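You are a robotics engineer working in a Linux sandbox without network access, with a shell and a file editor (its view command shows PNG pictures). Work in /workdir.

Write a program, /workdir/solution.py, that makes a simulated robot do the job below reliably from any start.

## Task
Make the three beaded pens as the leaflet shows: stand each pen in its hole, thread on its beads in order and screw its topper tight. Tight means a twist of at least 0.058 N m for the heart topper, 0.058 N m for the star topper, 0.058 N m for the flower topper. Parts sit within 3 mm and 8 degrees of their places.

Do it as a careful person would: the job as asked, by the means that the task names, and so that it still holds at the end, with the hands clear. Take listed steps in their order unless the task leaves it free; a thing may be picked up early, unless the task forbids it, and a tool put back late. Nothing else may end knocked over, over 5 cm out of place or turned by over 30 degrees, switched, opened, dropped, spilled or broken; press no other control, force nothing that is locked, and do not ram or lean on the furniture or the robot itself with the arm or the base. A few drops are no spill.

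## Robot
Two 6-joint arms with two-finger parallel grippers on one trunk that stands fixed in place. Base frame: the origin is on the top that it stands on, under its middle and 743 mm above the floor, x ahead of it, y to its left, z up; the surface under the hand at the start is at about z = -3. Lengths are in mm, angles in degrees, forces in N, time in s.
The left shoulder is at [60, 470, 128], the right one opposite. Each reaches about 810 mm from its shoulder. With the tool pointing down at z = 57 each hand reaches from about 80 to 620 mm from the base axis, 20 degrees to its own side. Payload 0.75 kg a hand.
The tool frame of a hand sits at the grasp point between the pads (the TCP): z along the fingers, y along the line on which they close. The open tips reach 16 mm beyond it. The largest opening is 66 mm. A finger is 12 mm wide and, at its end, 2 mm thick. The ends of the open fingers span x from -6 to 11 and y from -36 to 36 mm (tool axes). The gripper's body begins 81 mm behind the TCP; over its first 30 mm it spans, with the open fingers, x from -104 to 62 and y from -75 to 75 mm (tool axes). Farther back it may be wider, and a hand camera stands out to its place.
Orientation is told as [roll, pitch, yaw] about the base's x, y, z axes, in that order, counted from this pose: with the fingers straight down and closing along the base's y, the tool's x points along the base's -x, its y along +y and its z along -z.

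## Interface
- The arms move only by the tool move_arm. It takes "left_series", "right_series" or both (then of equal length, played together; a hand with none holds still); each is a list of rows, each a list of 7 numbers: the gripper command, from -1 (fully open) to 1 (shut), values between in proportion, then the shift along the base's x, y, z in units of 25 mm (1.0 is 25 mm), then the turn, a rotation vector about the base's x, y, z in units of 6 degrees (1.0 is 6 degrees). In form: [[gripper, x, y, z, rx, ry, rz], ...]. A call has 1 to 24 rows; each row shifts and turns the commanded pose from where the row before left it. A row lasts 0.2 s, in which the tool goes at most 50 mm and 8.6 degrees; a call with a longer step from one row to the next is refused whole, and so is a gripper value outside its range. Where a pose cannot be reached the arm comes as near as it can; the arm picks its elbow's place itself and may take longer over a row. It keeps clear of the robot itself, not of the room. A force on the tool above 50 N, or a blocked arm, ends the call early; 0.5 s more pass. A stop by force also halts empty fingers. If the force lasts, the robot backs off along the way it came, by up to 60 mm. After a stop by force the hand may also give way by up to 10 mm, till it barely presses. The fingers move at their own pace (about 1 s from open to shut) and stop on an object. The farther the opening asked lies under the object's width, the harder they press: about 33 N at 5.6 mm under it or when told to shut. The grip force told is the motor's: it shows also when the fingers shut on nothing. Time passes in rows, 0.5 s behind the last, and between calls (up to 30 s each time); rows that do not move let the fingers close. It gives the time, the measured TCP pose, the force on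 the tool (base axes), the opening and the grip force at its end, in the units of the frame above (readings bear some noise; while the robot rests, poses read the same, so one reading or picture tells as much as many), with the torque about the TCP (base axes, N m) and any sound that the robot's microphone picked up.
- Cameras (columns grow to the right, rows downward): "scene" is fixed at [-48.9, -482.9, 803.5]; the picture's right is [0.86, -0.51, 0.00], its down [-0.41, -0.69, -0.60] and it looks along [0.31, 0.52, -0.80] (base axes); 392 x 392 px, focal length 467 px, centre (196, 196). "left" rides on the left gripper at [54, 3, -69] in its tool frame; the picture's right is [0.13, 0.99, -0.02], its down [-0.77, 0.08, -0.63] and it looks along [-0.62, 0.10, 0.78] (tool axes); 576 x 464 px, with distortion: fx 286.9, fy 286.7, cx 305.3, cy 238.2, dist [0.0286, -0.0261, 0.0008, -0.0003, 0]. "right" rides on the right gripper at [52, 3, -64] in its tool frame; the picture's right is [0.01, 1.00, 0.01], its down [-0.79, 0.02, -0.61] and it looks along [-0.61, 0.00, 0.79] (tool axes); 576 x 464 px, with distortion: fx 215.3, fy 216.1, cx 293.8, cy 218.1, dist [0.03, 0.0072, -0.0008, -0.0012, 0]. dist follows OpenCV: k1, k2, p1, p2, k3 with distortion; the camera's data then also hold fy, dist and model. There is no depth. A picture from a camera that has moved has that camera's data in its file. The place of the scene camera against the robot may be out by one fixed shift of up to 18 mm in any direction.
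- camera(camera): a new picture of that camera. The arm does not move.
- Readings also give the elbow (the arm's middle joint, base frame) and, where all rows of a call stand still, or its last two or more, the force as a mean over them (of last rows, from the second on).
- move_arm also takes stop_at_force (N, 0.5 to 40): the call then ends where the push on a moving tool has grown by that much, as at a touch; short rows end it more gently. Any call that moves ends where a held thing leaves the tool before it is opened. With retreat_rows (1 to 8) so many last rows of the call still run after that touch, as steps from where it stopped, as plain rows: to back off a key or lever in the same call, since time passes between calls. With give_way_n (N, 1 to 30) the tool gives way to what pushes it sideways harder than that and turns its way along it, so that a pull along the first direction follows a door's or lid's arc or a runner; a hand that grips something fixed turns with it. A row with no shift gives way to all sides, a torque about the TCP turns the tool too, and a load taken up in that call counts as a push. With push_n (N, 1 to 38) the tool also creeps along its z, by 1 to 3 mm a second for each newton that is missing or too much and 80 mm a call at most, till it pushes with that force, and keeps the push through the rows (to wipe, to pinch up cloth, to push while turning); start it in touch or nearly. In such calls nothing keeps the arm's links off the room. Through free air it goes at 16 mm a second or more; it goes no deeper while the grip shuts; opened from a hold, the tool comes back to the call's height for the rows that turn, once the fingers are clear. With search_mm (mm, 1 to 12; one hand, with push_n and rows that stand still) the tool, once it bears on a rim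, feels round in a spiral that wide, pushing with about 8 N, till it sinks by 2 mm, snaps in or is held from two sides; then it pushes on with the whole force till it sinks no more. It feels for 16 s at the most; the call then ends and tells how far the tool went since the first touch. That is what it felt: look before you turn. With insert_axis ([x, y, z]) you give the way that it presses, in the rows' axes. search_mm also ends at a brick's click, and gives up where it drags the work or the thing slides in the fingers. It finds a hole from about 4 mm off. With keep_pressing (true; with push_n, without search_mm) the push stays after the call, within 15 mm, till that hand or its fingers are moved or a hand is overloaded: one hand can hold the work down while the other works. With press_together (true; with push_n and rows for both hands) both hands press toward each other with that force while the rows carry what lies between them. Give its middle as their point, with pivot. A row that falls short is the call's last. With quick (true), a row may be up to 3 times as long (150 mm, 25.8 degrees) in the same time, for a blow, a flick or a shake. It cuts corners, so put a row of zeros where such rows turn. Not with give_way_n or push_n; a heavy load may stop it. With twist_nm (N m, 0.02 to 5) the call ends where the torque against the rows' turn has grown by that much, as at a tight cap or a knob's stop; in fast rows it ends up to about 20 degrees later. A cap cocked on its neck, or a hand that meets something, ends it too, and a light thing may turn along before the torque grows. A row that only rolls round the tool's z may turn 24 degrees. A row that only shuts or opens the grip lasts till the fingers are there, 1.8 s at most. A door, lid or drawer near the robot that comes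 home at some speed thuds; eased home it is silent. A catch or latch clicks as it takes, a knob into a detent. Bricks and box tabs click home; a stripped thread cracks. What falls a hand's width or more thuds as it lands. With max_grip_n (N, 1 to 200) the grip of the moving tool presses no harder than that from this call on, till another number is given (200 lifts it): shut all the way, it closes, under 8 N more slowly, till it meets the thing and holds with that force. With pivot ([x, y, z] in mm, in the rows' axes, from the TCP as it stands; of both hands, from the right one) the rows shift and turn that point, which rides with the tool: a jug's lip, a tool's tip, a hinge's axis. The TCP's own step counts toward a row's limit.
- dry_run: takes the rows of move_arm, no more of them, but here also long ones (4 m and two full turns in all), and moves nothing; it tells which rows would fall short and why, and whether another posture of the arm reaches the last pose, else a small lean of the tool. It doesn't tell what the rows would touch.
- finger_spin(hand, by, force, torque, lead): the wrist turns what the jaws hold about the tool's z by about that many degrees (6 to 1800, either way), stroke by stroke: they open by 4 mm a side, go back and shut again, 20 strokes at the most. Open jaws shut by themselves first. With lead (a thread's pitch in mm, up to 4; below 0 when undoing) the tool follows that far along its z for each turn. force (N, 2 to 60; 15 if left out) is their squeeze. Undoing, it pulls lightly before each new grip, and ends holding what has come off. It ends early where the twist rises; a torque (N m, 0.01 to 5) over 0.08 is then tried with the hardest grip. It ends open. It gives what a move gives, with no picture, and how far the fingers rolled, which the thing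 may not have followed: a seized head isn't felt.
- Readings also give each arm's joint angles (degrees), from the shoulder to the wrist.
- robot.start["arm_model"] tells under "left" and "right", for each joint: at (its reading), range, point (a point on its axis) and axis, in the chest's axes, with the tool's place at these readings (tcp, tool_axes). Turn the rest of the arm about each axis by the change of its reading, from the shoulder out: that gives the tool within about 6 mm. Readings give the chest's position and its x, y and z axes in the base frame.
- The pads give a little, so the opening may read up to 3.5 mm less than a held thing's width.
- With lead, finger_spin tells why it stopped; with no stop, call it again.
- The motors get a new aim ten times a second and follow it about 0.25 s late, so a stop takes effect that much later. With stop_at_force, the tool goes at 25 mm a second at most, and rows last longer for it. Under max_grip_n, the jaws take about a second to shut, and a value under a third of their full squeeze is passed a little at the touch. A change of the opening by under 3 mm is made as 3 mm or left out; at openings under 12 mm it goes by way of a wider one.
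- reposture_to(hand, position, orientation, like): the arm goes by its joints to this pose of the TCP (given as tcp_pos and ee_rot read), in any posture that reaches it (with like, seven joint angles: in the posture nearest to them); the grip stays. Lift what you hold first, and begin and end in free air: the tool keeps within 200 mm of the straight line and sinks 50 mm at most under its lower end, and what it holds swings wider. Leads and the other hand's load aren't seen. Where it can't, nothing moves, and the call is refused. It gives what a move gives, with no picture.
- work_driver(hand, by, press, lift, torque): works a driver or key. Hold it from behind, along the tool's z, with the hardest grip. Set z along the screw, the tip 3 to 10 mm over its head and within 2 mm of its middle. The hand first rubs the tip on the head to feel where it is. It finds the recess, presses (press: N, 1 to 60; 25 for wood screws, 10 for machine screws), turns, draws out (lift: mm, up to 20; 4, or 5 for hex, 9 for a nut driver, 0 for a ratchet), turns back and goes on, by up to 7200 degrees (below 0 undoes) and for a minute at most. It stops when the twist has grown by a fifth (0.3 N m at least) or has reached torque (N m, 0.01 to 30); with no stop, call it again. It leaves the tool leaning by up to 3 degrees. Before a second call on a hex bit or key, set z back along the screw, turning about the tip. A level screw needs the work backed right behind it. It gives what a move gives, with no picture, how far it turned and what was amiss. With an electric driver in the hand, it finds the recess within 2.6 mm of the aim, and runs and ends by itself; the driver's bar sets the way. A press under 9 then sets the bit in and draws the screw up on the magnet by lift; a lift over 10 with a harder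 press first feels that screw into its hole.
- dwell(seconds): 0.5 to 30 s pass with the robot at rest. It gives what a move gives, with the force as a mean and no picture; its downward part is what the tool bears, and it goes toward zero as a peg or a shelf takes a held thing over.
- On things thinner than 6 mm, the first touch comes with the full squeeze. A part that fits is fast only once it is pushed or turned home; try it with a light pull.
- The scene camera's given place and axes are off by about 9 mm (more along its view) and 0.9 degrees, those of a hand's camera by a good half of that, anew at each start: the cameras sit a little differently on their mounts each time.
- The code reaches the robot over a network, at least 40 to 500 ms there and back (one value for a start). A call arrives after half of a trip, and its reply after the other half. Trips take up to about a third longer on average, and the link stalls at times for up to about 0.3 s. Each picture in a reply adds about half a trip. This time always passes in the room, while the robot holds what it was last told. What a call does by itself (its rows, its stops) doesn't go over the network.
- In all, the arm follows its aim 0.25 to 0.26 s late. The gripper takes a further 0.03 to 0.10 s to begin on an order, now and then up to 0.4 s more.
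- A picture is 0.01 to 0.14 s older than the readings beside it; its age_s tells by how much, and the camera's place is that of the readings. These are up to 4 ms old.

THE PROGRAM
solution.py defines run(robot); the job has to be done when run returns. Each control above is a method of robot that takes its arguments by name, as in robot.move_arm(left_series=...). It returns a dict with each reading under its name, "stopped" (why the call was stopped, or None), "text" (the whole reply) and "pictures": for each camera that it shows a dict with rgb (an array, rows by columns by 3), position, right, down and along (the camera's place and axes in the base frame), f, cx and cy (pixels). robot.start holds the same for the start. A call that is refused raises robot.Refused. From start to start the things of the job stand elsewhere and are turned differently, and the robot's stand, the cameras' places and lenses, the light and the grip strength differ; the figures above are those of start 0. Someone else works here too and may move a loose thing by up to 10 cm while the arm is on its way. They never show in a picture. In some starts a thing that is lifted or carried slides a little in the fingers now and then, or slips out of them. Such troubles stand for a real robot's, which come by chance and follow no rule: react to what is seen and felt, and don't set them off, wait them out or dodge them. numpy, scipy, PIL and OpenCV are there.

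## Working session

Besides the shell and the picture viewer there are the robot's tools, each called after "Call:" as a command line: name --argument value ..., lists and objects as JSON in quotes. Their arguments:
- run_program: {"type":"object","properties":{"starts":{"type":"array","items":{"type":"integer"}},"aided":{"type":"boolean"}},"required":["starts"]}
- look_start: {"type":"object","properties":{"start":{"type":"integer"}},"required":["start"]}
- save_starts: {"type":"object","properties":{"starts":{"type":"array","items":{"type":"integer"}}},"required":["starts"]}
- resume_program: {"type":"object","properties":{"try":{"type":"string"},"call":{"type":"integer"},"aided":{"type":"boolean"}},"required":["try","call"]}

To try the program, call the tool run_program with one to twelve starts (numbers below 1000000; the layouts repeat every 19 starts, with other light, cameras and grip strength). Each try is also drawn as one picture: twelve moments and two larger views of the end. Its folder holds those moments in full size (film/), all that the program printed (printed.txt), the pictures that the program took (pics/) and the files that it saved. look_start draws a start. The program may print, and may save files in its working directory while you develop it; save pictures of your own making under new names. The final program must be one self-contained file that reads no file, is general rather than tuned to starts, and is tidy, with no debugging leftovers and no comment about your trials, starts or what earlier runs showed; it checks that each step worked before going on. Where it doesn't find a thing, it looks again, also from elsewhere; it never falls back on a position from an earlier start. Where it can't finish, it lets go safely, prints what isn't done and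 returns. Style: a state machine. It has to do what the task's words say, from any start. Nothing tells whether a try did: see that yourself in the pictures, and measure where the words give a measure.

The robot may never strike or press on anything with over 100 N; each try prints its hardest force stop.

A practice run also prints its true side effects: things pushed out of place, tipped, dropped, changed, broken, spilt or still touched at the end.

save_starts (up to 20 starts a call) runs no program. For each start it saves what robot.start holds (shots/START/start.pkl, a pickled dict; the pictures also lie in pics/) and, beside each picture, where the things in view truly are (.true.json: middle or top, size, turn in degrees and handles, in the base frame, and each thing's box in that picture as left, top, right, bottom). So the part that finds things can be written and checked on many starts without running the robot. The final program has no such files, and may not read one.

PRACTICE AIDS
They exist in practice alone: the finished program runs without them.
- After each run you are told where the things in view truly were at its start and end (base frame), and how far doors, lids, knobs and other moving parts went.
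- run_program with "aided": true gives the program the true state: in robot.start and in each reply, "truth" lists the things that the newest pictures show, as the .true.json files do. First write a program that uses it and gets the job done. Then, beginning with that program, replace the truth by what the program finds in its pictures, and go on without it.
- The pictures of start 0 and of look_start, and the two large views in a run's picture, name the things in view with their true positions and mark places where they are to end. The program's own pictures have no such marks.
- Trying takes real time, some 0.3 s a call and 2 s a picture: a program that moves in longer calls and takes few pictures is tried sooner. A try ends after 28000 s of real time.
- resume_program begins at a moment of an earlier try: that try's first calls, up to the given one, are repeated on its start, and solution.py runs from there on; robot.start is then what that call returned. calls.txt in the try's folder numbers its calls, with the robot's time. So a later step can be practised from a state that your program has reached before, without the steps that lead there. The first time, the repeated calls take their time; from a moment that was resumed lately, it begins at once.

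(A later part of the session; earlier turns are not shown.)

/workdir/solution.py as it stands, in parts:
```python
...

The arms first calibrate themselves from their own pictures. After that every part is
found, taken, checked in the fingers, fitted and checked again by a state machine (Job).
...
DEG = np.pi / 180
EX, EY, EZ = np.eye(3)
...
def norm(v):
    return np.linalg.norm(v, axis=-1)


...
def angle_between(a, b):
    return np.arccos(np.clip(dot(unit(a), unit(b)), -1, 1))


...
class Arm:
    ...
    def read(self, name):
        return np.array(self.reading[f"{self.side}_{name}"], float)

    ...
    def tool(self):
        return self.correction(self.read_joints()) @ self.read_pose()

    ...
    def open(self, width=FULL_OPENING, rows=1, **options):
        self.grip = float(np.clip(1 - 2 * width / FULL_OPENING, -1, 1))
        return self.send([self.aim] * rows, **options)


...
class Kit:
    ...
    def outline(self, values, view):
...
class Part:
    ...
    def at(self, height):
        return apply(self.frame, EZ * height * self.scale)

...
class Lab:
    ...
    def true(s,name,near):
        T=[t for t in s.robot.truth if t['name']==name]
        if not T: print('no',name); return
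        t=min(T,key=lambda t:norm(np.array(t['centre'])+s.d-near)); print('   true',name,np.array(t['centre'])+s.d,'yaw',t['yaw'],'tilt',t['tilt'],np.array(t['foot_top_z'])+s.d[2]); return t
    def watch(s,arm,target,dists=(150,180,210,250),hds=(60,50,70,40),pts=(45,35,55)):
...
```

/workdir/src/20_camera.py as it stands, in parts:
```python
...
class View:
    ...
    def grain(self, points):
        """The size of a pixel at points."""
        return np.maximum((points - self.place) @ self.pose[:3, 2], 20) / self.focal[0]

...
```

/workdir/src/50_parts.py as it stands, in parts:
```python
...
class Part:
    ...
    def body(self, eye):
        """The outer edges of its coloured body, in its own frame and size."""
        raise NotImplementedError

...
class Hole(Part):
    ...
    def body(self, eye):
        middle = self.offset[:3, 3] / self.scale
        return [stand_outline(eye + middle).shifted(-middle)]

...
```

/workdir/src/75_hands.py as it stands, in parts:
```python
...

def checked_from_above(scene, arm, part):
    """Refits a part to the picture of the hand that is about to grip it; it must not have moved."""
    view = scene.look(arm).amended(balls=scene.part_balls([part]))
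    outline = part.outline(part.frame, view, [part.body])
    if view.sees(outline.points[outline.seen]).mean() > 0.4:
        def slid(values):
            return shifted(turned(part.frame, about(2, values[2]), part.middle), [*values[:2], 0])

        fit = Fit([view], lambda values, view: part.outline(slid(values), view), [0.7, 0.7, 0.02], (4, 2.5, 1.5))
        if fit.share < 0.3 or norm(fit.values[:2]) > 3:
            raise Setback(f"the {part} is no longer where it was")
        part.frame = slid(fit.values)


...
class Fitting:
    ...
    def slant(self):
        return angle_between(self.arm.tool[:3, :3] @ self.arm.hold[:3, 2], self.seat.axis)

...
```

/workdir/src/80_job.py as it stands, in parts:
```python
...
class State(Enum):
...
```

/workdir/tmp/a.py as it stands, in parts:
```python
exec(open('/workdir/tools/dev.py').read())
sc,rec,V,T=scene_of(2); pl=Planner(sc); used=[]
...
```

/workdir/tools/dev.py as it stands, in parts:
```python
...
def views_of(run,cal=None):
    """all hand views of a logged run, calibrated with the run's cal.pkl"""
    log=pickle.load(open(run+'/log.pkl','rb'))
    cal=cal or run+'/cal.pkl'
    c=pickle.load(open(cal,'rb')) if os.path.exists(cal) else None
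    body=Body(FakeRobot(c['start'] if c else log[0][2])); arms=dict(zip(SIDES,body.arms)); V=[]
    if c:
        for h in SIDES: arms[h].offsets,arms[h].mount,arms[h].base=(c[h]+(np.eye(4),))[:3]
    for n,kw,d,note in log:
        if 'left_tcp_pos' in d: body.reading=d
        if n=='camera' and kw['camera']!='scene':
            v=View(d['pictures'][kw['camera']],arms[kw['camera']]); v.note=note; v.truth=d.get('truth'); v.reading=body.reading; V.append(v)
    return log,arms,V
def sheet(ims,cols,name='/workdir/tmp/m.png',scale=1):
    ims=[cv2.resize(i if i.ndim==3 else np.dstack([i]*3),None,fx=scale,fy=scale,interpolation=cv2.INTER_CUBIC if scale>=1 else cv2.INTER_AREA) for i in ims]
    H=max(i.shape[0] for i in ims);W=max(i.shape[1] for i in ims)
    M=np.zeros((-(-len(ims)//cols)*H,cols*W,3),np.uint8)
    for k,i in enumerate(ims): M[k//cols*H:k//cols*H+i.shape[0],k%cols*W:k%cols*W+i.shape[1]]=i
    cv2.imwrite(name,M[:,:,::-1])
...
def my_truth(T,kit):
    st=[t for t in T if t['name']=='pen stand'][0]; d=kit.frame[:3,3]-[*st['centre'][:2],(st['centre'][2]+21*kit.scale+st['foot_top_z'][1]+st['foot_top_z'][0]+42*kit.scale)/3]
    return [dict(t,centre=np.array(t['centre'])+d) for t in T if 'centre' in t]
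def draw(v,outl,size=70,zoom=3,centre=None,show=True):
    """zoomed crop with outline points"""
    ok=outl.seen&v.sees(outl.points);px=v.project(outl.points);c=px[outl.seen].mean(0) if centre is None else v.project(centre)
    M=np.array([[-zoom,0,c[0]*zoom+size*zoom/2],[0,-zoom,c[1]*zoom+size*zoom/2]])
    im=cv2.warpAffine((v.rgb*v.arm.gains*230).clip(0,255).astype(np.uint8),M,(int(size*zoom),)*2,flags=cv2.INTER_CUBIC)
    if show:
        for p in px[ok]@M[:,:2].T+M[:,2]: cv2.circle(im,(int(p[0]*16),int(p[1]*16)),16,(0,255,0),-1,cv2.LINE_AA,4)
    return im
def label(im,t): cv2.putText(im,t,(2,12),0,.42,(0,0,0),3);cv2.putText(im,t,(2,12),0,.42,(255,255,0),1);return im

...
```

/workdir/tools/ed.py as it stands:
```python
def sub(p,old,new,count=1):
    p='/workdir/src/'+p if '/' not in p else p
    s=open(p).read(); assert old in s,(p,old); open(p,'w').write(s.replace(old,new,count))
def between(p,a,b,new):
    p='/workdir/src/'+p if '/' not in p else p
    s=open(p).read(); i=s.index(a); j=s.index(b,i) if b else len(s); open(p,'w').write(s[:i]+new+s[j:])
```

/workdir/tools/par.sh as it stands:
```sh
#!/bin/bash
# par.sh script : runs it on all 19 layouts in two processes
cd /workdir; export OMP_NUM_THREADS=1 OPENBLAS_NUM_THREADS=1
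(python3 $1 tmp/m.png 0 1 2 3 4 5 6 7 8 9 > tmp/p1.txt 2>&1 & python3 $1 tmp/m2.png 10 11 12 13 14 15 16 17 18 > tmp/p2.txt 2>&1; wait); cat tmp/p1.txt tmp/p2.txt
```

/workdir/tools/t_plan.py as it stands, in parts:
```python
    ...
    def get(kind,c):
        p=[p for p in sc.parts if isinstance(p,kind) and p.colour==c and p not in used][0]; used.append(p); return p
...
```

```bash
cd /workdir && cat > exp/dbg.py <<'E'

# ======================= development only
import pickle,time,os,sys,traceback,builtins
np.set_printoptions(suppress=True,linewidth=200,precision=1)
G=globals()
class D: n=0; t=0; truth=[]; pics={}; d=None; job=None; f=None; robot=None; cpu=0
def log(*a): builtins.print('%4d %6.0f'%(D.n,D.t),*a,file=D.f,flush=True)
def print(*a): log('PRINT',*a); builtins.print(D.n,*a)
class Tap:
    def __init__(s,r): s.r=r; s.start=r.start; s.Refused=r.Refused; s.take(r.start)
    def take(s,rep):
        D.t=rep.get('t',D.t)
        if rep.get('truth'): D.truth=rep['truth']
        for t in rep.get('truth') or []:
            if t['name']=='pen stand': D.stand=t
        for h,p in (rep.get('pictures') or {}).items():
            p['rgb']=np.ascontiguousarray(p['rgb'],np.uint8); D.pics[hash(p['rgb'][::37,::41].tobytes())]=os.path.abspath('pics/%03d_%s.png'%(D.n,h))
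    def __getattr__(s,n):
        def f(**kw):
            rep=getattr(s.r,n)(**kw); D.n+=1; s.take(rep)
            ex={k:v for k,v in rep.items() if k[:4] not in('left','righ','ches','t','text','pict','trut','scen') and v}
            if ex: log('  reply',n,ex)
            return rep
        return f
class Pk(pickle.Pickler):
    def persistent_id(s,o):
        if isinstance(o,type) and G.get(o.__name__) is o and o.__module__==Job.__module__: return ('g',o.__name__)
        if isinstance(o,Tap): return ('robot',0)
        if isinstance(o,cv2.SIFT): return ('sift',0)
        if isinstance(o,np.ndarray) and o.ndim==3 and o.dtype==np.uint8: return ('pic',D.pics.get(hash(o[::37,::41].tobytes())))
        if isinstance(o,np.ndarray) and o.shape==(464,576): return ('none',0)
        if isinstance(o,Calibration) and D.job.build: return ('none',0)
class Un(pickle.Unpickler):
    def persistent_load(s,p):
        k,v=p
        if k=='pic':
            im=cv2.imread(v) if v and os.path.exists(v) else None
            if im is None: return None
            im=im[:,:,::-1].copy(); D.pics[hash(im[::37,::41].tobytes())]=v; return im
        return G[v] if k=='g' else D.robot if k=='robot' else None
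def dump(name,o):
    os.makedirs('dump',exist_ok=True)
    with open('dump/%04d_%s.pkl'%(D.n,name),'wb') as f: Pk(f).dump(o)
def load(f): return Un(open(f,'rb')).load()
def vs(part,frame=None):
    frame=part.frame if frame is None else frame
    if frame is None or isinstance(part,Hole): return ''
    c=part.at({'Pen':71.25,'Bead':0}.get(type(part).__name__,16.5 if part.colour=='red' else 17.9),frame)
    o='%s tilt %.0f'%(c,angle_between(frame[:3,2],EZ)/DEG)
    T=[t for t in D.truth if t['name']==str(part)]
    if T and D.d is not None:
        t=min(T,key=lambda t:norm(t['centre']+D.d-c)); o+=' | err %s tilt %s'%(c-t['centre']-D.d,t['tilt'])
    return o
def wrap(owner,name,after=None,before=None):
    f=G[name] if owner is None else getattr(owner,name)
    def g(*a,**k):
        if before: before(*a,**k)
        r=f(*a,**k)
        if after: after(r,*a,**k)
        return r
    G.__setitem__(name,g) if owner is None else setattr(owner,name,g)
def instrument():
    for st in State:
        if st is State.DONE: continue
        def mk(st,f):
            def g(job):
                if job.scene and D.d is None and hasattr(D,'stand'):
                    k=job.scene.kit; t=D.stand; D.d=k.frame[:3,3]-[*t['centre'][:2],(t['centre'][2]+21*k.scale+sum(t['foot_top_z'])+42*k.scale)/3]
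                if st.name not in('SURVEY','CHOOSE'):
                    dump('S_'+st.name,(job,D.d)); log(st.name,job.part or '','cpu %.0f'%time.process_time())
                try: return f(job)
                except Setback: raise
                except Exception: log(traceback.format_exc()); raise
            return g
        setattr(Job,st.name.lower(),mk(st,getattr(Job,st.name.lower())))
    def refound(r,part,views,spread,guesses=None):
        dump('refound_%s'%str(part).replace(' ','_'),(part,views,spread,guesses,r)); log('    refound',part,'%.2f'%r[1],vs(part,r[0]))
    wrap(Part,'refound',refound)
    wrap(None,'checked_from_above',lambda r,sc,a,p:log('  above',vs(p)))
    wrap(None,'pick_up',lambda r,sc,p,g:log('  held',g.arm.opening,'exp %.1f'%g.width),lambda sc,p,g:log('  grasp',g.arm.side,'cost %.1f'%g.cost,'z',g.tool[:3,2],'y',g.tool[:3,1],'open %.0f'%g.opening,vs(p)))
    wrap(Fitting,'gauge',lambda r,f:log('  gauge depth %.1f aside %.1f slant %.1f'%(*r,f.slant()/DEG),f.watcher and f.watcher.side,vs(f.part),'F',f.arm.read('force')))
    wrap(Arm,'settle',lambda r,a,g,*k:log('  settled',a.tool[:3,3]-g[:3,3]))
    wrap(Arm,'shut_on',lambda r,a,w,*k:r or log('  shut',a.opening,'exp %.1f'%w))
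    wrap(Turning,'roll',lambda r,t,ang,press=0:ang>0 and (D.f.write(' %d'%round(100*r))),None)
    wrap(Turning,'regrip',lambda r,t:D.f.write(' |'))
def run(robot):
    D.f=open('log.txt','w'); instrument()
    if RESUME:
        D.n=int(os.path.basename(RESUME)[:4]); D.robot=Tap(robot); D.job,D.d=load(RESUME)
        if 'left_tcp_pos' in robot.start: D.job.body.reading=robot.start
        D.job.run(State[RESUME.split('_S_')[1][:-4]])
    else:
        D.robot=Tap(robot); D.job=Job(D.robot); D.job.run()
E
cat > build.sh <<'E'
#!/bin/bash
# build.sh [final | resume-file]
cd /workdir
cat src/*.py | cat -s | python3 -c "
import sys,re
s=sys.stdin.read()
s=re.sub(r'\n+(?=(class |def |# -----))',lambda m:'\n\n\n',s)
s=re.sub(r'(# -----[^\n]*)\n+',r'\1\n\n',s)
s=re.sub(r'(\n    [^\n]*)\n\n(?=[A-Z#])',r'\1\n\n\n',s)
sys.stdout.write(s)" > solution.py
if [ "$1" != final ]; then echo "RESUME='${1:+/workdir/$1}'" >> solution.py; cat exp/dbg.py >> solution.py; fi
python3 -m pyflakes solution.py 2>/dev/null | head; python3 -c "import ast;ast.parse(open('solution.py').read())"
E
chmod +x build.sh; sed -i "s/self.balls\[1:2\]/self.heaps/" src/65_scene.py; ./build.sh; wc -l solution.py; tools/par.sh tools/t_plan.py | sed 's/  */ /g' | cut -c1-230
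```

```text
2724 solution.py
0 5s r3.1 <l p54 [-56 76 -76] t0.0> l2.9 <r p54 [-56 76 -76] t0.0> r2.9 <r p54 [-58 62 -90] t0.0>
1 12s l3.0 <l p61 [-59 89 -65] t0.0> l11.7[right 3.3 [ 159. -141. 3.] 3s] <r p61 [-78 51 -68] t0.0> r8.0[right 3.2 [ 144. -117. 3.] 5s] <r p61 [-70 55 -81] t0.0>
2 8s r3.3 <l p54 [55 80 67] t0.0> r4.6 <r p54 [52 88 69] t0.0> r2.7 <r p61 [60 90 81] t0.0>
3 25s l3.4 <l p54 [-57 74 -81] t0.0> l3.9 <l p54 [-55 82 -69] t0.0> **inf[right 3.3 [133. -92. 4.] 20s] <r p54 [-57 72 -80] t0.0>
4 6s l4.0 <l p54 [-58 51 -94] t0.0> l3.2 <l p61 [-83 43 -70] t0.0> r1.2 <l p61 [-85 49 -60] t0.0>
5 8s l15.3[left 3.1 [120. 125. -3.] 4s] <l p54 [-57 50 -99] t0.0> l2.5 <l p54 [-57 70 -83] t0.0> r2.7 <l p54 [55 79 72] t3.5>
6 4s r2.7 <l p54 [-59 63 -85] t0.0> l2.9 <l p61 [-61 84 -69] t0.0> r2.6 <r p54 [-56 77 -78] t0.0>
7 13s l3.1 <l p54 [-71 43 -76] t0.0> **inf[right 3.2 [ 122. -123. 5.] 7s] <r p54 [-69 49 -72] t0.0> r0.7 <r p54 [-64 49 -83] t0.0>
8 4s r2.8 <l p54 [-57 75 -79] t0.0> l2.8 <r p54 [-54 82 -71] t0.0> r3.2 <r p54 [-57 69 -84] t0.0>
9 5s r2.8 <l p54 [-57 66 -85] t0.0> l2.8 <l p54 [-55 80 -72] t0.0> r4.8 <r p54 [-56 77 -75] t0.0>
10 5s r8.8[right 3.8 [210. 190. -1.] 1s] <l p54 [-57 60 -90] t0.0> l3.3 <l p54 [-56 74 -77] t0.0> r2.9 <r p54 [-55 79 -76] t0.0>
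11 4s r3.3 <l p61 [-64 77 -74] t0.0> r2.9 <r p61 [-63 79 -70] t0.0> l5.4 <r p61 [-66 67 -79] t0.0>
12 4s l3.2 <l p61 [-72 57 -75] t0.0> l3.7 <l p61 [-62 82 -68] t0.0> r3.6 <r p61 [-69 66 -69] t0.0>
13 11s r2.9 <r p61 [-62 82 -70] t0.0> r3.2 <r p61 [-67 66 -78] t0.0> r7.2[right 3.1 [ 139. -121. 1.] 6s] <r p61 [-65 58 -92] t0.0>
14 6s r2.9 <l p61 [-75 50 -75] t0.0> l3.1 <l p61 [-83 48 -64] t0.0> r3.6 <r p61 [-84 48 -61] t0.0>
15 8s r3.5 <l p61 [-89 43 -61] t0.0> r3.5 <r p61 [-85 49 -58] t0.0> r2.9 <r p54 [-67 48 -79] t0.0>
16 9s r3.4 <l p61 [-78 51 -68] t0.0> l7.9[left 3.9 [122. -92. -0.] 5s] <r p61 [-81 53 -60] t0.0> r2.4 <r p61 [-80 48 -69] t0.0>
17 5s r5.1 <l p54 [-68 52 -72] t0.0> l5.1 <r p54 [-68 49 -75] t0.0> r2.4 <r p61 [-78 43 -76] t0.0>
18 5s r2.4 <l p54 [-57 63 -88] t0.0> l2.9 <l p54 [-56 78 -74] t0.0> r4.0 <r p54 [-61 65 -73] t0.0>
```

Call:
run_program --starts '[0]' --aided true

```text
start 0: the program ran to its end; ended at 1001 s after 623 calls; force stops 0; side effects: none; picture: runs/021_start0/film.png
truly, at the start (base frame, mm): pink pen middle [311.0, 182.0, 25.0], turned -92.0 degrees; white bead middle [230.0, -261.0, 20.0], turned -2.0 degrees; red bead middle [354.0, -315.0, 20.0], turned 25.0 degrees; pink bead middle [169.0, -64.0, 7.0], turned -93.0 degrees; purple pen middle [309.0, 126.0, 25.0], turned -92.0 degrees; blue bead middle [153.0, -289.0, 7.0], turned -149.0 degrees; white bead middle [441.0, 24.0, 20.0], turned 5.0 degrees; purple bead middle [198.0, -118.0, 7.0], turned 102.0 degrees; teal pen middle [313.0, 238.0, 25.0], turned -92.0 degrees; yellow bead middle [401.0, -120.0, 20.0], turned 160.0 degrees; teal bead middle [275.0, -204.0, 20.0], turned -23.0 degrees; white bead middle [272.0, -64.0, 20.0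], turned -142.0 degrees; heart topper middle [165.0, -197.0, 4.0], turned 141.0 degrees; star topper middle [161.0, 51.0, 4.0], turned -112.0 degrees; flower topper middle [144.0, -48.0, 4.0], turned 99.0 degrees; pen stand middle [331.0, -37.0, 32.0], turned -92.0 degrees
truly, at the end (base frame, mm): pink pen middle [334.0, 35.0, 92.0], turned 122.0 degrees; white bead middle [230.0, -261.0, 20.0], turned -2.0 degrees; red bead middle [354.0, -315.0, 20.0], turned 25.0 degrees; pink bead middle [169.0, -64.0, 7.0], turned -93.0 degrees; purple pen middle [333.0, -39.0, 92.0], turned 129.0 degrees; blue bead middle [333.0, -39.0, 113.0], turned -137.0 degrees; white bead middle [335.0, -93.0, 64.0], turned -143.0 degrees; purple bead middle [198.0, -118.0, 7.0], turned 102.0 degrees; teal pen middle [329.0, -110.0, 92.0], turned 169.0 degrees; yellow bead middle [328.0, -110.0, 113.0], turned 88.0 degrees; teal bead middle [275.0, -204.0, 20.0], turned -23.0 degrees; white bead middle [272.0, -64.0, 20.0], turned -142.0 degrees; heart topper middle [165.0, -197.0, 4.0], turned 141.0 degrees; star topper middle [161.0, 51.0, 4.0], turned -112.0 degrees; flower topper middle [144.0, -48.0, 4.0], turned 99.0 degrees; teal t-shirt middle [429.0, 469.0, 33.0], its own corners (two of the hem, then the upper outer ends) [[349.0, 477.0, -1.0], [425.0, 492.0, -1.0], [442.0, 371.0, -2.0], [371.0, 545.0, 0.0]], the middle of its top edge [519.0, 413.0, -1.0], 17% lying open
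335 fit: the white bead does not go onto its seat
390 fit: the white bead does not go onto its seat
443 fit: the white bead does not go onto its seat
446 set_down: there is no place to set the white bead down
503 fit: the white bead does not go onto its seat
506 set_down: there is no place to set the white bead down
557 fit: the white bead does not go onto its seat
560 set_down: there is no place to set the white bead down
615 fit: the white bead does not go onto its seat
618 set_down: there is no place to set the white bead down
619 set_down: there is no place to set the white bead down
620 set_down: there is no place to set the white bead down
621 set_down: there is no place to set the white bead down
623 not done: fit the white bead, fit the red bead, fit the pink bead, fit the heart topper, tighten the heart topper, turn the heart topper to the front, fit the white bead, fit the purple bead, fit the star topper, tighten the star topper, turn the star topper to the front, fit the teal bead, fit the white bead, fit the flower topper, tighten the flower topper, turn the flower topper to the front
```

```bash
cd /workdir; grep -v "PRINT" runs/021_start0/log.txt | sed 's/  */ /g' | head -150 | cut -c1-150
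```

```text
 64 117 READ cpu 14
 64 117 INVENTORY cpu 14
 64 117 LOCATE teal pen cpu 19
 69 134 refound teal pen 0.80 [318.3 238.2 25.9] tilt 90 | err [ 0.9 0.4 -0. ] tilt 90
 69 134 TAKE teal pen cpu 19
 69 134 grasp left cost 0.5 z [-0.7 0. -0.7] y [ 0. 1. -0.] open 29 [318.3 238.2 25.9] tilt 90 | err [ 0.9 0.4 -0. ] tilt 90
 72 141 above [318.7 238.2 25.9] tilt 90 | err [ 1.2 0.5 -0. ] tilt 90
 75 147 settled [ 0.2 -0.2 0.5]
 78 152 held 11.2 exp 12.7
 78 152 FIT teal pen cpu 19
 83 165 refound teal pen 0.64 [ 332.6 -109.3 149.3] tilt 0 | err [-0.9 0.9 1.3] tilt 0
 83 165 refound stand 0.89 
 83 165 gauge depth -18.4 aside 0.3 slant 0.3 right [ 332.6 -109.1 149.3] tilt 0 | err [-0.9 1.1 1.3] tilt 0 F [0.8 0.2 5. ]
 91 178 settled [ 1. 0.5 -1.9]
 93 178 refound teal pen 0.68 [ 333.8 -108.2 131.4] tilt 1 | err [-0.6 0.1 1.5] tilt 1
 93 178 refound stand 0.91 
 93 178 gauge depth -0.6 aside 1.0 slant 0.7 right [ 333.8 -108.1 131.4] tilt 1 | err [-0.6 0.2 1.4] tilt 1 F [ 2.2 -3.3 6.2]
 96 182 refound teal pen 0.68 [ 333.5 -108.6 104.8] tilt 1 | err [ 0. 0.6 -1.2] tilt 1
 96 182 refound stand 0.86 
 96 182 gauge depth 26.1 aside 0.5 slant 0.9 right [ 333.5 -108.7 104.8] tilt 1 | err [ 0. 0.5 -1.2] tilt 1 F [ 3.2 -3. 5. ]
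 99 188 CHECK teal pen cpu 22
 104 195 refound stand 0.80 
 104 195 refound teal pen 0.57 [ 332. -108.4 91.7] tilt 4 | err [-0.5 0.8 -1.3] tilt 0
 104 195 LOCATE purple pen cpu 23
 109 207 refound purple pen 0.77 [314.1 125.6 25.8] tilt 90 | err [ 0.6 -0.1 -0.2] tilt 90
 109 207 TAKE purple pen cpu 23
 109 207 grasp left cost 0.6 z [-0.6 0. -0.8] y [ 0. 1. -0.] open 29 [314.1 125.6 25.8] tilt 90 | err [ 0.6 -0.1 -0.2] tilt 90
 113 218 above [314.3 125.9 25.8] tilt 90 | err [ 0.9 0.1 -0.2] tilt 90
 116 224 settled [ 0.1 -0.4 0.3]
 119 229 held 11.2 exp 12.7
 119 229 FIT purple pen cpu 24
 125 246 refound purple pen 0.57 [336.2 -36. 148.3] tilt 1 | err [-1.3 0.3 1.3] tilt 0
 125 246 refound stand 0.88 
 125 246 gauge depth -17.3 aside 2.2 slant 0.3 right [336. -35.9 148.2] tilt 0 | err [-1.5 0.3 1.2] tilt 0 F [ 4.5 -3.4 5.3]
 133 260 settled [ 0.7 0.7 -0.5]
 135 260 refound purple pen 0.57 [336.1 -37.3 133. ] tilt 0 | err [-0.4 0.9 1. ] tilt 0
 135 260 refound stand 0.89 
 135 260 gauge depth -2.2 aside 1.6 slant 0.5 right [336.1 -37.2 133.1] tilt 1 | err [-0.3 1. 1.1] tilt 0 F [ 4. -3.6 5.1]
 137 264 settled [ 0.5 -0.1 -0.4]
 139 264 refound purple pen 0.60 [335. -37.6 133.1] tilt 1 | err [-0.5 0.6 1.1] tilt 0
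 139 264 refound stand 0.89 
 139 264 gauge depth -2.3 aside 0.6 slant 0.7 right [334.9 -37.5 133.1] tilt 1 | err [-0.6 0.7 1.1] tilt 0 F [ 4.8 -3.9 4.2]
 142 268 refound purple pen 0.56 [335. -37.8 104.4] tilt 1 | err [-1.5 1.4 -1.6] tilt 0
 142 268 refound stand 0.84 
 142 268 gauge depth 26.4 aside 1.2 slant 1.1 right [335. -37.8 104.4] tilt 1 | err [-1.5 1.4 -1.5] tilt 0 F [ 4.7 -3.2 5.7]
 145 274 CHECK purple pen cpu 27
 150 281 refound stand 0.84 
 150 281 refound purple pen 0.73 [335.4 -37.5 91.1] tilt 0 | err [-1.1 0.7 -1.9] tilt 0
 150 281 LOCATE pink pen cpu 28
 155 293 refound pink pen 0.77 [316. 182.2 26.5] tilt 90 | err [0.6 0.4 0.5] tilt 90
 155 293 TAKE pink pen cpu 28
 155 293 grasp left cost 0.6 z [-0.7 0. -0.7] y [ 0. 1. -0.] open 29 [316. 182.2 26.5] tilt 90 | err [0.6 0.4 0.5] tilt 90
 161 309 above [316.4 181.8 26.5] tilt 90 | err [ 1. -0. 0.5] tilt 90
 166 319 settled [ 0.3 0.4 -0.2]
 169 323 held 11.2 exp 12.7
 169 323 FIT pink pen cpu 29
 175 338 refound pink pen 0.72 [339. 33.9 148.8] tilt 1 | err [-1.4 0.1 0.9] tilt 0
 175 338 refound stand 0.87 
 175 338 gauge depth -17.9 aside 0.9 slant 0.6 right [338.9 33.8 148.8] tilt 1 | err [-1.6 0. 0.8] tilt 0 F [-14.4 13.3 -1.6]
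 179 346 settled [-0.4 0.3 -0.3]
 181 346 refound pink pen 0.72 [338. 33.4 133.4] tilt 0 | err [-0.5 0.7 1.4] tilt 0
 181 346 refound stand 0.89 
 181 346 gauge depth -2.4 aside 0.3 slant 0.5 right [337.8 33.3 133.2] tilt 0 | err [-0.6 0.5 1.3] tilt 0 F [ 3.6 -1.8 5.6]
 184 350 refound pink pen 0.71 [337.7 34.2 104.8] tilt 1 | err [-1.8 1.4 -1.1] tilt 0
 184 350 refound stand 0.84 
 184 350 gauge depth 26.0 aside 0.9 slant 0.6 right [337.7 34.2 104.9] tilt 1 | err [-1.8 1.4 -1.1] tilt 0 F [ 3.9 -2.6 4.8]
 187 356 CHECK pink pen cpu 31
 192 365 refound stand 0.88 
 192 365 refound pink pen 0.89 [337.8 34.5 91.2] tilt 0 | err [-0.6 0.8 -1.8] tilt 0
 192 365 LOCATE yellow bead cpu 32
 196 374 refound yellow bead 0.87 [ 405.4 -120.1 20.9] tilt 2 | err [-0.1 0.1 -0. ] tilt 0
 196 374 TAKE yellow bead cpu 33
 196 374 grasp right cost 0.7 z [-0.2 0.3 -0.9] y [-0.8 -0.5 0. ] open 36 [ 405.4 -120. 20.9] tilt 2 | err [-0.1 0.2 -0. ] tilt 0
 200 384 above [ 405.8 -120.5 20.9] tilt 2 | err [ 0.3 -0.3 -0. ] tilt 0
 203 390 settled [ 0.5 -0.1 -0.8]
 206 395 held 19.4 exp 20.2
 206 395 FIT yellow bead cpu 33
 211 407 refound yellow bead 0.71 [ 331.4 -102.4 195.5] tilt 2 | err [-1.1 -0.2 -0.5] tilt 1
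 211 407 refound teal pen 0.55 [ 332.4 -110.5 90.6] tilt 0 | err [-1.1 -0.3 -2.3] tilt 0
 211 407 gauge depth -19.7 aside 8.3 slant 4.6 left [ 331.3 -102.3 195.5] tilt 4 | err [-1.2 -0.1 -0.5] tilt 1 F [2.1 2.7 6.3]
 219 421 settled [ 0.6 -1.1 1.3]
 221 421 refound yellow bead 0.71 [ 332.7 -111.4 179.6] tilt 2 | err [-0.8 0.8 0.6] tilt 4
 221 421 refound teal pen 0.62 [ 332.4 -110.2 91.4] tilt 1 | err [-1. 0. -1.6] tilt 0
 221 421 gauge depth -3.2 aside 1.0 slant 2.1 left [ 332.7 -111.5 179.7] tilt 1 | err [-0.8 0.7 0.7] tilt 4 F [4.1 5.1 6. ]
 224 424 refound yellow bead 0.68 [ 333.1 -110.9 164.6] tilt 1 | err [-1.4 0.3 0.7] tilt 4
 224 424 refound teal pen 0.65 [ 332.6 -110.7 91.4] tilt 1 | err [-0.9 0.5 -1.6] tilt 1
 224 424 gauge depth 11.9 aside 0.7 slant 1.4 left [ 333.1 -110.9 164.6] tilt 0 | err [-1.4 0.3 0.7] tilt 4 F [2.1 0.6 7.2]
 227 430 CHECK yellow bead cpu 34
 232 440 refound stand 0.87 
 232 440 refound teal pen 0.62 [ 333. -109.5 91. ] tilt 1 | err [-0.5 0.7 -2. ] tilt 0
 232 440 refound yellow bead 0.94 [ 332.5 -109.8 113.7] tilt 1 | err [ 0. 0.4 -0.3] tilt 0
 232 440 LOCATE blue bead cpu 35
 238 454 refound blue bead 0.71 [ 156.9 -288.7 7.7] tilt 1 | err [-0.5 0.5 -0.2] tilt 0
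 238 454 TAKE blue bead cpu 36
 238 454 grasp right cost 0.4 z [ 0.2 0.2 -1. ] y [-0.8 0.6 -0. ] open 36 [ 156.9 -288.7 7.7] tilt 1 | err [-0.5 0.5 -0.2] tilt 0
 243 468 above [ 157.1 -288.6 7.7] tilt 1 | err [-0.4 0.6 -0.2] tilt 0
 246 475 settled [ 0.6 0.1 -0.6]
 249 480 held 20.2 exp 20.2
 249 480 FIT blue bead cpu 36
 253 488 refound blue bead 0.56 [335.4 -36.5 196.7] tilt 1 | err [-0.1 0.7 -0.3] tilt 1
 253 488 refound purple pen 0.62 [335.4 -37.9 91.2] tilt 0 | err [-1.1 0.3 -1.7] tilt 0
 253 488 gauge depth -20.2 aside 1.9 slant 1.2 left [335.1 -36.4 196.6] tilt 1 | err [-0.4 0.8 -0.4] tilt 1 F [-11.1 -15.9 -7.7]
 255 492 settled [ 0.4 0.1 -0.4]
 257 492 refound blue bead 0.57 [336.3 -38.1 178.9] tilt 2 | err [-0.2 0.1 -0.1] tilt 1
 257 492 refound purple pen 0.60 [335.5 -38.2 91.2] tilt 0 | err [-0.9 0. -1.8] tilt 0
 257 492 gauge depth -2.5 aside 0.8 slant 2.5 left [336.2 -38.1 178.9] tilt 2 | err [-0.3 0.1 -0.1] tilt 1 F [ 9.8 15.9 2.9]
 260 494 refound blue bead 0.53 [336.7 -38.8 167.1] tilt 2 | err [0.2 0.5 0.2] tilt 1
 260 494 refound purple pen 0.63 [336.1 -38.5 91. ] tilt 0 | err [-0.3 -0.3 -2. ] tilt 0
 260 494 gauge depth 9.0 aside 0.7 slant 2.4 left [336.6 -38.7 167.1] tilt 3 | err [0.1 0.5 0.1] tilt 1 F [11.1 16.2 5.4]
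 263 500 CHECK blue bead cpu 37
 268 508 refound stand 0.85 
 268 508 refound purple pen 0.83 [336.1 -38.6 91.1] tilt 1 | err [-0.4 0.6 -1.8] tilt 1
 268 508 refound blue bead 0.76 [336.6 -39.7 113.9] tilt 0 | err [ 0.1 -0.5 -0. ] tilt 1
 268 508 LOCATE white bead cpu 38
 273 522 refound white bead 0.85 [445.3 23.8 21.1] tilt 2 | err [-0.1 0. 0.1] tilt 0
 273 522 TAKE white bead cpu 38
 273 522 grasp left cost 0.1 z [ 0.2 -0.3 -0.9] y [0.8 0.7 0. ] open 36 [445.4 23.8 21.1] tilt 2 | err [-0.1 0. 0.2] tilt 0
 278 534 above [444.9 23.7 21.1] tilt 2 | err [-0.6 -0.1 0.2] tilt 0
 279 537 settled [ 0.5 -0.5 -0.6]
 282 542 held 19.4 exp 20.2
 282 542 FIT white bead cpu 39
 287 552 refound white bead 0.50 [338.6 33.7 193.9] tilt 3 | err [ 0.1 -0.1 -0. ] tilt 2
 287 552 refound pink pen 0.78 [338.1 34.2 91. ] tilt 0 | err [-0.4 0.4 -1.9] tilt 0
 287 552 gauge depth -18.0 aside 0.7 slant 3.0 right [338.4 34. 194.1] tilt 3 | err [-0.1 0.2 0.2] tilt 2 F [ 12.3 -18.4 5.3]
 295 566 settled [0.2 0.2 1.5]
 297 566 refound white bead 0.51 [337.7 34. 180. ] tilt 1 | err [-0.7 0.2 0. ] tilt 2
 297 566 refound pink pen 0.82 [338. 34. 91.] tilt 0 | err [-0.5 0.3 -2. ] tilt 0
 297 566 gauge depth -3.8 aside 0.4 slant 0.2 right [337.7 34. 180. ] tilt 1 | err [-0.7 0.2 -0. ] tilt 2 F [ 8.1 -12.6 5. ]
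 300 569 refound white bead 0.50 [336.6 35.7 165.2] tilt 2 | err [-1.8 1.9 1.2] tilt 2
 300 569 refound pink pen 0.83 [338.2 34. 90.9] tilt 0 | err [-0.2 0.2 -2.1] tilt 0
 300 569 gauge depth 10.6 aside 2.8 slant 2.0 right [336.5 35.9 165.4] tilt 2 | err [-2. 2.1 1.4] tilt 2 F [ 2.4 -2.1 6.6]
 303 575 settled [0.5 0.3 0.3]
 305 575 refound white bead 0.59 [338.7 34.3 179. ] tilt 3 | err [-1.7 2.5 2.1] tilt 3
 305 575 refound pink pen 0.80 [338.6 34.2 90.9] tilt 0 | err [ 0.1 0.4 -2. ] tilt 0
 305 575 gauge depth -3.0 aside 0.9 slant 2.7 right [338.7 34.4 179.1] tilt 3 | err [-1.8 2.6 2.1] tilt 3 F [ 1. -1.1 6.6]
 308 578 refound white bead 0.51 [338.9 34.4 163.8] tilt 4 | err [-1.6 2.6 1.8] tilt 3
 308 578 refound pink pen 0.81 [339.1 33.3 91. ] tilt 1 | err [-0.4 0.5 -1.9] tilt 1
 308 578 gauge depth 12.4 aside 3.0 slant 3.0 right [338.9 34.3 163.8] tilt 4 | err [-1.6 2.6 1.8] tilt 3 F [-1. 2.3 4.4]
 313 587 settled [-0.1 0.2 -0. ]
 315 587 refound white bead 0.58 [340. 31.8 178.8] tilt 2 | err [-2.5 3. 1.8] tilt 1
 315 587 refound pink pen 0.80 [338.8 33.8 90.9] tilt 1 | err [-0.6 0.1 -2.1] tilt 1
 315 587 gauge depth -2.8 aside 1.2 slant 1.5 right [340. 31.7 178.8] tilt 2 | err [-2.5 3. 1.8] tilt 1 F [ 2.3 -2.6 8.4]
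 319 594 settled [-0.2 -0.5 0.5]
 321 594 refound white bead 0.60 [339.5 32.6 178.9] tilt 3 | err [-2. 2.9 1.9] tilt 1
 321 594 refound pink pen 0.80 [338.5 34.2 90.5] tilt 0 | err [ 0. 0.4 -2.5] tilt 0
 321 594 gauge depth -3.2 aside 1.1 slant 2.3 right [339.5 32.6 178.9] tilt 3 | err [-2. 2.9 1.9] tilt 1 F [ 11.8 -16.6 6.9]
 324 597 refound white bead 0.54 [339.5 31.3 178.7] tilt 1 | err [-2. 2.5 1.8] tilt 0
 324 597 refound pink pen 0.79 [338.3 33.6 90.8] tilt 1 | err [-0.2 -0.2 -1.2] tilt 1
 324 597 gauge depth -2.8 aside 1.7 slant 1.5 right [339.5 31.2 178.7] tilt 1 | err [-2. 2.5 1.7] tilt 0 F [ 7.1 -9. 10.3]
 333 611 settled [-0.8 -1.5 0.3]
```

```bash
cd /workdir && cat > tools/dd.py <<'E'
exec(open('/workdir/tools/dev.py').read())
_s=open('/workdir/exp/dbg.py').read(); exec(_s[:_s.index('def run(robot)')]); del print
def dumps(run,pat='refound*',lo=0,hi=9999):
    return [f for f in sorted(glob.glob('/workdir/runs/%s/dump/*_%s.pkl'%(run,pat))) if lo<=int(os.path.basename(f)[:4])<=hi]
def show(part,frame,v,size=None,px=220,text='',centre=None,dots=True):
    c=part.at(part.MIDDLE,frame) if centre is None else centre
    size=(size or {'Pen':190,'Bead':45,'Topper':70,'Hole':260}[type(part).__name__])/v.grain(c)
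    im=draw(v,part.outline(frame,v),size,px/size,centre=c,show=dots)
    return label(im,text)
E
cat > tools/see.py <<'E'
# see.py run pattern lo hi
exec(open('/workdir/tools/dd.py').read())
ims=[]
for f in dumps(sys.argv[1],'refound_'+sys.argv[2],*map(int,sys.argv[3:5])):
    part,views,spread,guesses,(frame,score)=load(f)
    for v in views[:3]:
        c=part.at(90,frame) if isinstance(part,Pen) and part.fitted_in else None
        ims.append(show(part,frame,v,text='%s %s %.2f'%(os.path.basename(f)[:4],v.arm.side[0],score),centre=c))
        if len(sys.argv)>5: ims.append(show(part,frame,v,centre=c,dots=False))
sheet(ims[:30],6)
E
python3 tools/see.py 021_start0 white_bead 287 325 1; ls -l --time-style=full-iso runs/010_start*/log.pkl runs/010_start*/solution.py | awk '{print $7,$9}' | cut -c1-8,19-
```

```text
11:36:32 runs/010_start0/log.pkl
11:34:32 runs/010_start0/solution.py
11:36:11 runs/010_start1/log.pkl
11:34:12 runs/010_start1/solution.py
11:37:09 runs/010_start2/log.pkl
11:35:02 runs/010_start2/solution.py
11:36:25 runs/010_start3/log.pkl
11:34:08 runs/010_start3/solution.py
11:36:38 runs/010_start4/log.pkl
11:34:36 runs/010_start4/solution.py
11:36:28 runs/010_start5/log.pkl
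11:34:13 runs/010_start5/solution.py
11:36:55 runs/010_start6/log.pkl
11:35:00 runs/010_start6/solution.py
11:36:34 runs/010_start7/log.pkl
11:34:41 runs/010_start7/solution.py
11:36:05 runs/010_start8/log.pkl
11:34:07 runs/010_start8/solution.py
11:36:34 runs/010_start9/log.pkl
11:34:33 runs/010_start9/solution.pyTraceback (most recent call last):
  File "/workdir/tools/see.py", line 8, in <module>
    ims.append(show(part,frame,v,text='%s %s %.2f'%(os.path.basename(f)[:4],v.arm.side[0],score),centre=c))
               ~~~~^^^^^^^^^^^^^^^^^^^^^^^^^^^^^^^^^^^^^^^^^^^^^^^^^^^^^^^^^^^^^^^^^^^^^^^^^^^^^^^^^^^^^^^
  File "<string>", line 8, in show
  File "<string>", line 56, in draw
  File "/workdir/src/20_camera.py", line 81, in sees
    inside = np.all((pixels > 2) & (pixels < np.array(self.rgb.shape[1::-1]) - 3), -1)
                                                      ^^^^^^^^^^^^^^
AttributeError: 'NoneType' object has no attribute 'shape'
```

View /workdir/tmp/m.png

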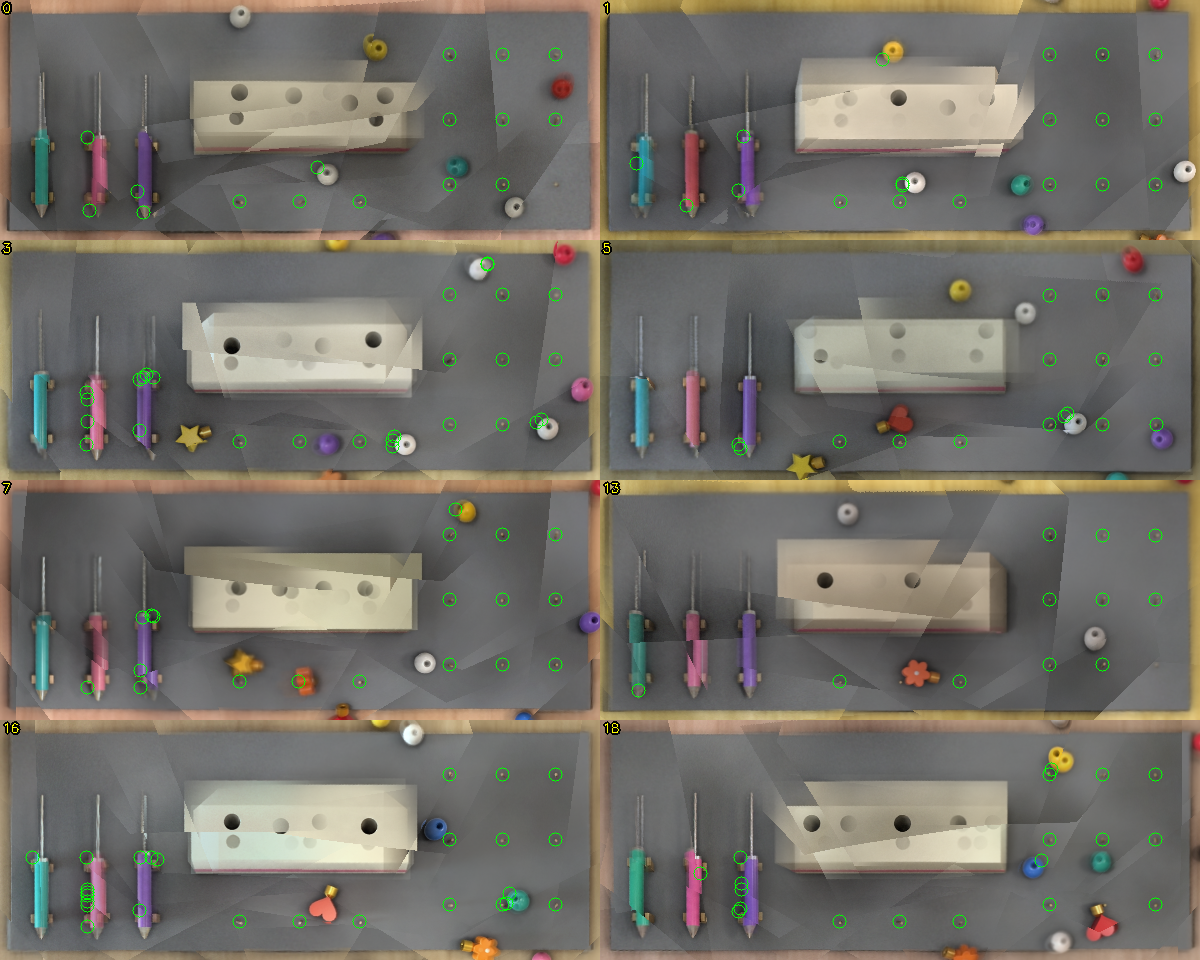

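```bash
cd /workdir && ls runs/021_start0 ; ls runs/021_start0/pics | sed -n '100,110p'; ls runs/021_start0/pics | wc -l; strings runs/021_start0/dump/0287_refound_white_bead.pkl | grep png; du -sh runs/021_start0/*; df -h . | tail -1; ls -l --time-style=full-iso runs/021_start0/dump | awk '{print $7,$9}' | cut -c1-8,19- | grep _S_ | head -30
```

```text
calls.txt
dump
film
film.png
log.txt
pics
printed.txt
solution.py
163_left.png
164_right.json
164_right.png
168_left.json
168_left.png
169_right.json
169_right.png
171_left.json
171_left.png
172_right.json
172_right.png
378
16K	runs/021_start0/calls.txt
36M	runs/021_start0/dump
2.6M	runs/021_start0/film
1.3M	runs/021_start0/film.png
32K	runs/021_start0/log.txt
71M	runs/021_start0/pics
4.0K	runs/021_start0/printed.txt
132K	runs/021_start0/solution.py
/dev/vda        252G  3.2G   78G   4% /
13:23:29 0064_S_INVENTORY.pkl
13:23:34 0064_S_LOCATE.pkl
13:23:29 0064_S_READ.pkl
13:23:46 0069_S_TAKE.pkl
13:24:03 0078_S_FIT.pkl
13:24:49 0099_S_CHECK.pkl
13:24:56 0104_S_LOCATE.pkl
13:25:06 0109_S_TAKE.pkl
13:25:26 0119_S_FIT.pkl
13:26:23 0145_S_CHECK.pkl
13:26:30 0150_S_LOCATE.pkl
13:26:40 0155_S_TAKE.pkl
13:27:06 0169_S_FIT.pkl
13:27:45 0187_S_CHECK.pkl
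13:27:53 0192_S_LOCATE.pkl
13:28:00 0196_S_TAKE.pkl
13:28:17 0206_S_FIT.pkl
13:28:54 0227_S_CHECK.pkl
13:29:02 0232_S_LOCATE.pkl
13:29:12 0238_S_TAKE.pkl
13:29:30 0249_S_FIT.pkl
13:29:53 0263_S_CHECK.pkl
13:30:01 0268_S_LOCATE.pkl
13:30:11 0273_S_TAKE.pkl
13:30:28 0282_S_FIT.pkl
13:31:57 0335_S_RECOVER.pkl
13:32:03 0337_S_FIT.pkl
13:33:40 0390_S_RECOVER.pkl
13:33:45 0392_S_FIT.pkl
13:35:27 0443_S_RECOVER.pklbash: strings: command not found
```

```bash
cd /workdir && grep -a -o '[/a-zA-Z0-9_]*png' runs/021_start0/dump/0287_refound_white_bead.pkl; sed -n '283,290p' runs/021_start0/calls.txt; ls runs/021_start0/pics | grep png | sed -n '1,4p;70,90p' | tr '\n' ' '; grep -c camera runs/021_start0/calls.txt; head -8 runs/021_start0/calls.txt
```

```text
png
png
283 545.1 s move_arm
284 548.3 s move_arm
285 552.2 s move_arm
286 552.4 s camera
287 552.6 s camera
288 554.6 s move_arm
289 556.2 s move_arm
290 557.6 s move_arm
000_left.png 000_right.png 000_scene.png 005_left.png 232_right.png 237_right.png 248_right.png 249_left.png 258_right.png 259_left.png 261_right.png 262_left.png 269_right.png 271_right.png 274_right.png 278_right.png 283_right.png 293_right.png 294_left.png 297_right.png 298_left.png 300_right.png 301_left.png 308_right.png 310_left.png 186
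1 1.9 s reposture_to
2 3.3 s reposture_to
3 5.4 s move_arm
4 5.5 s camera
5 8.3 s move_arm
6 8.4 s camera
7 11.2 s move_arm
8 11.3 s camera
```

```bash
cd /workdir && python3 - <<'E'
exec(open('/workdir/tools/ed.py').read())
sub('/workdir/exp/dbg.py',"""            im=cv2.imread(v) if v and os.path.exists(v) else None
""","""            if not v: return None
            r=os.path.dirname(os.path.dirname(v))
            if r not in D.maps:
                C=[int(l.split()[0]) for l in open(r+'/calls.txt') if 'camera' in l]; P=sorted((p for p in os.listdir(r+'/pics') if p.endswith('png') and int(p.split('_')[0])),key=lambda p:int(p.split('_')[0]))
                D.maps[r]=dict(zip(C[::-1],P[::-1]))
            im=cv2.imread(r+'/pics/'+D.maps[r].get(int(os.path.basename(v).split('_')[0]),'x'))
""")
sub('/workdir/exp/dbg.py',"class D: n=0;","class D: maps={}; n=0;")
sub('/workdir/exp/dbg.py',"'cpu %.0f'%time.process_time()","'cpu %.0f mem %d'%(time.process_time(),resource.getrusage(0).ru_maxrss/1e3)")
sub('/workdir/exp/dbg.py',"import pickle,","import resource,pickle,")
E
python3 tools/see.py 021_start0 white_bead 287 325 1
```

```text
(no output)
```

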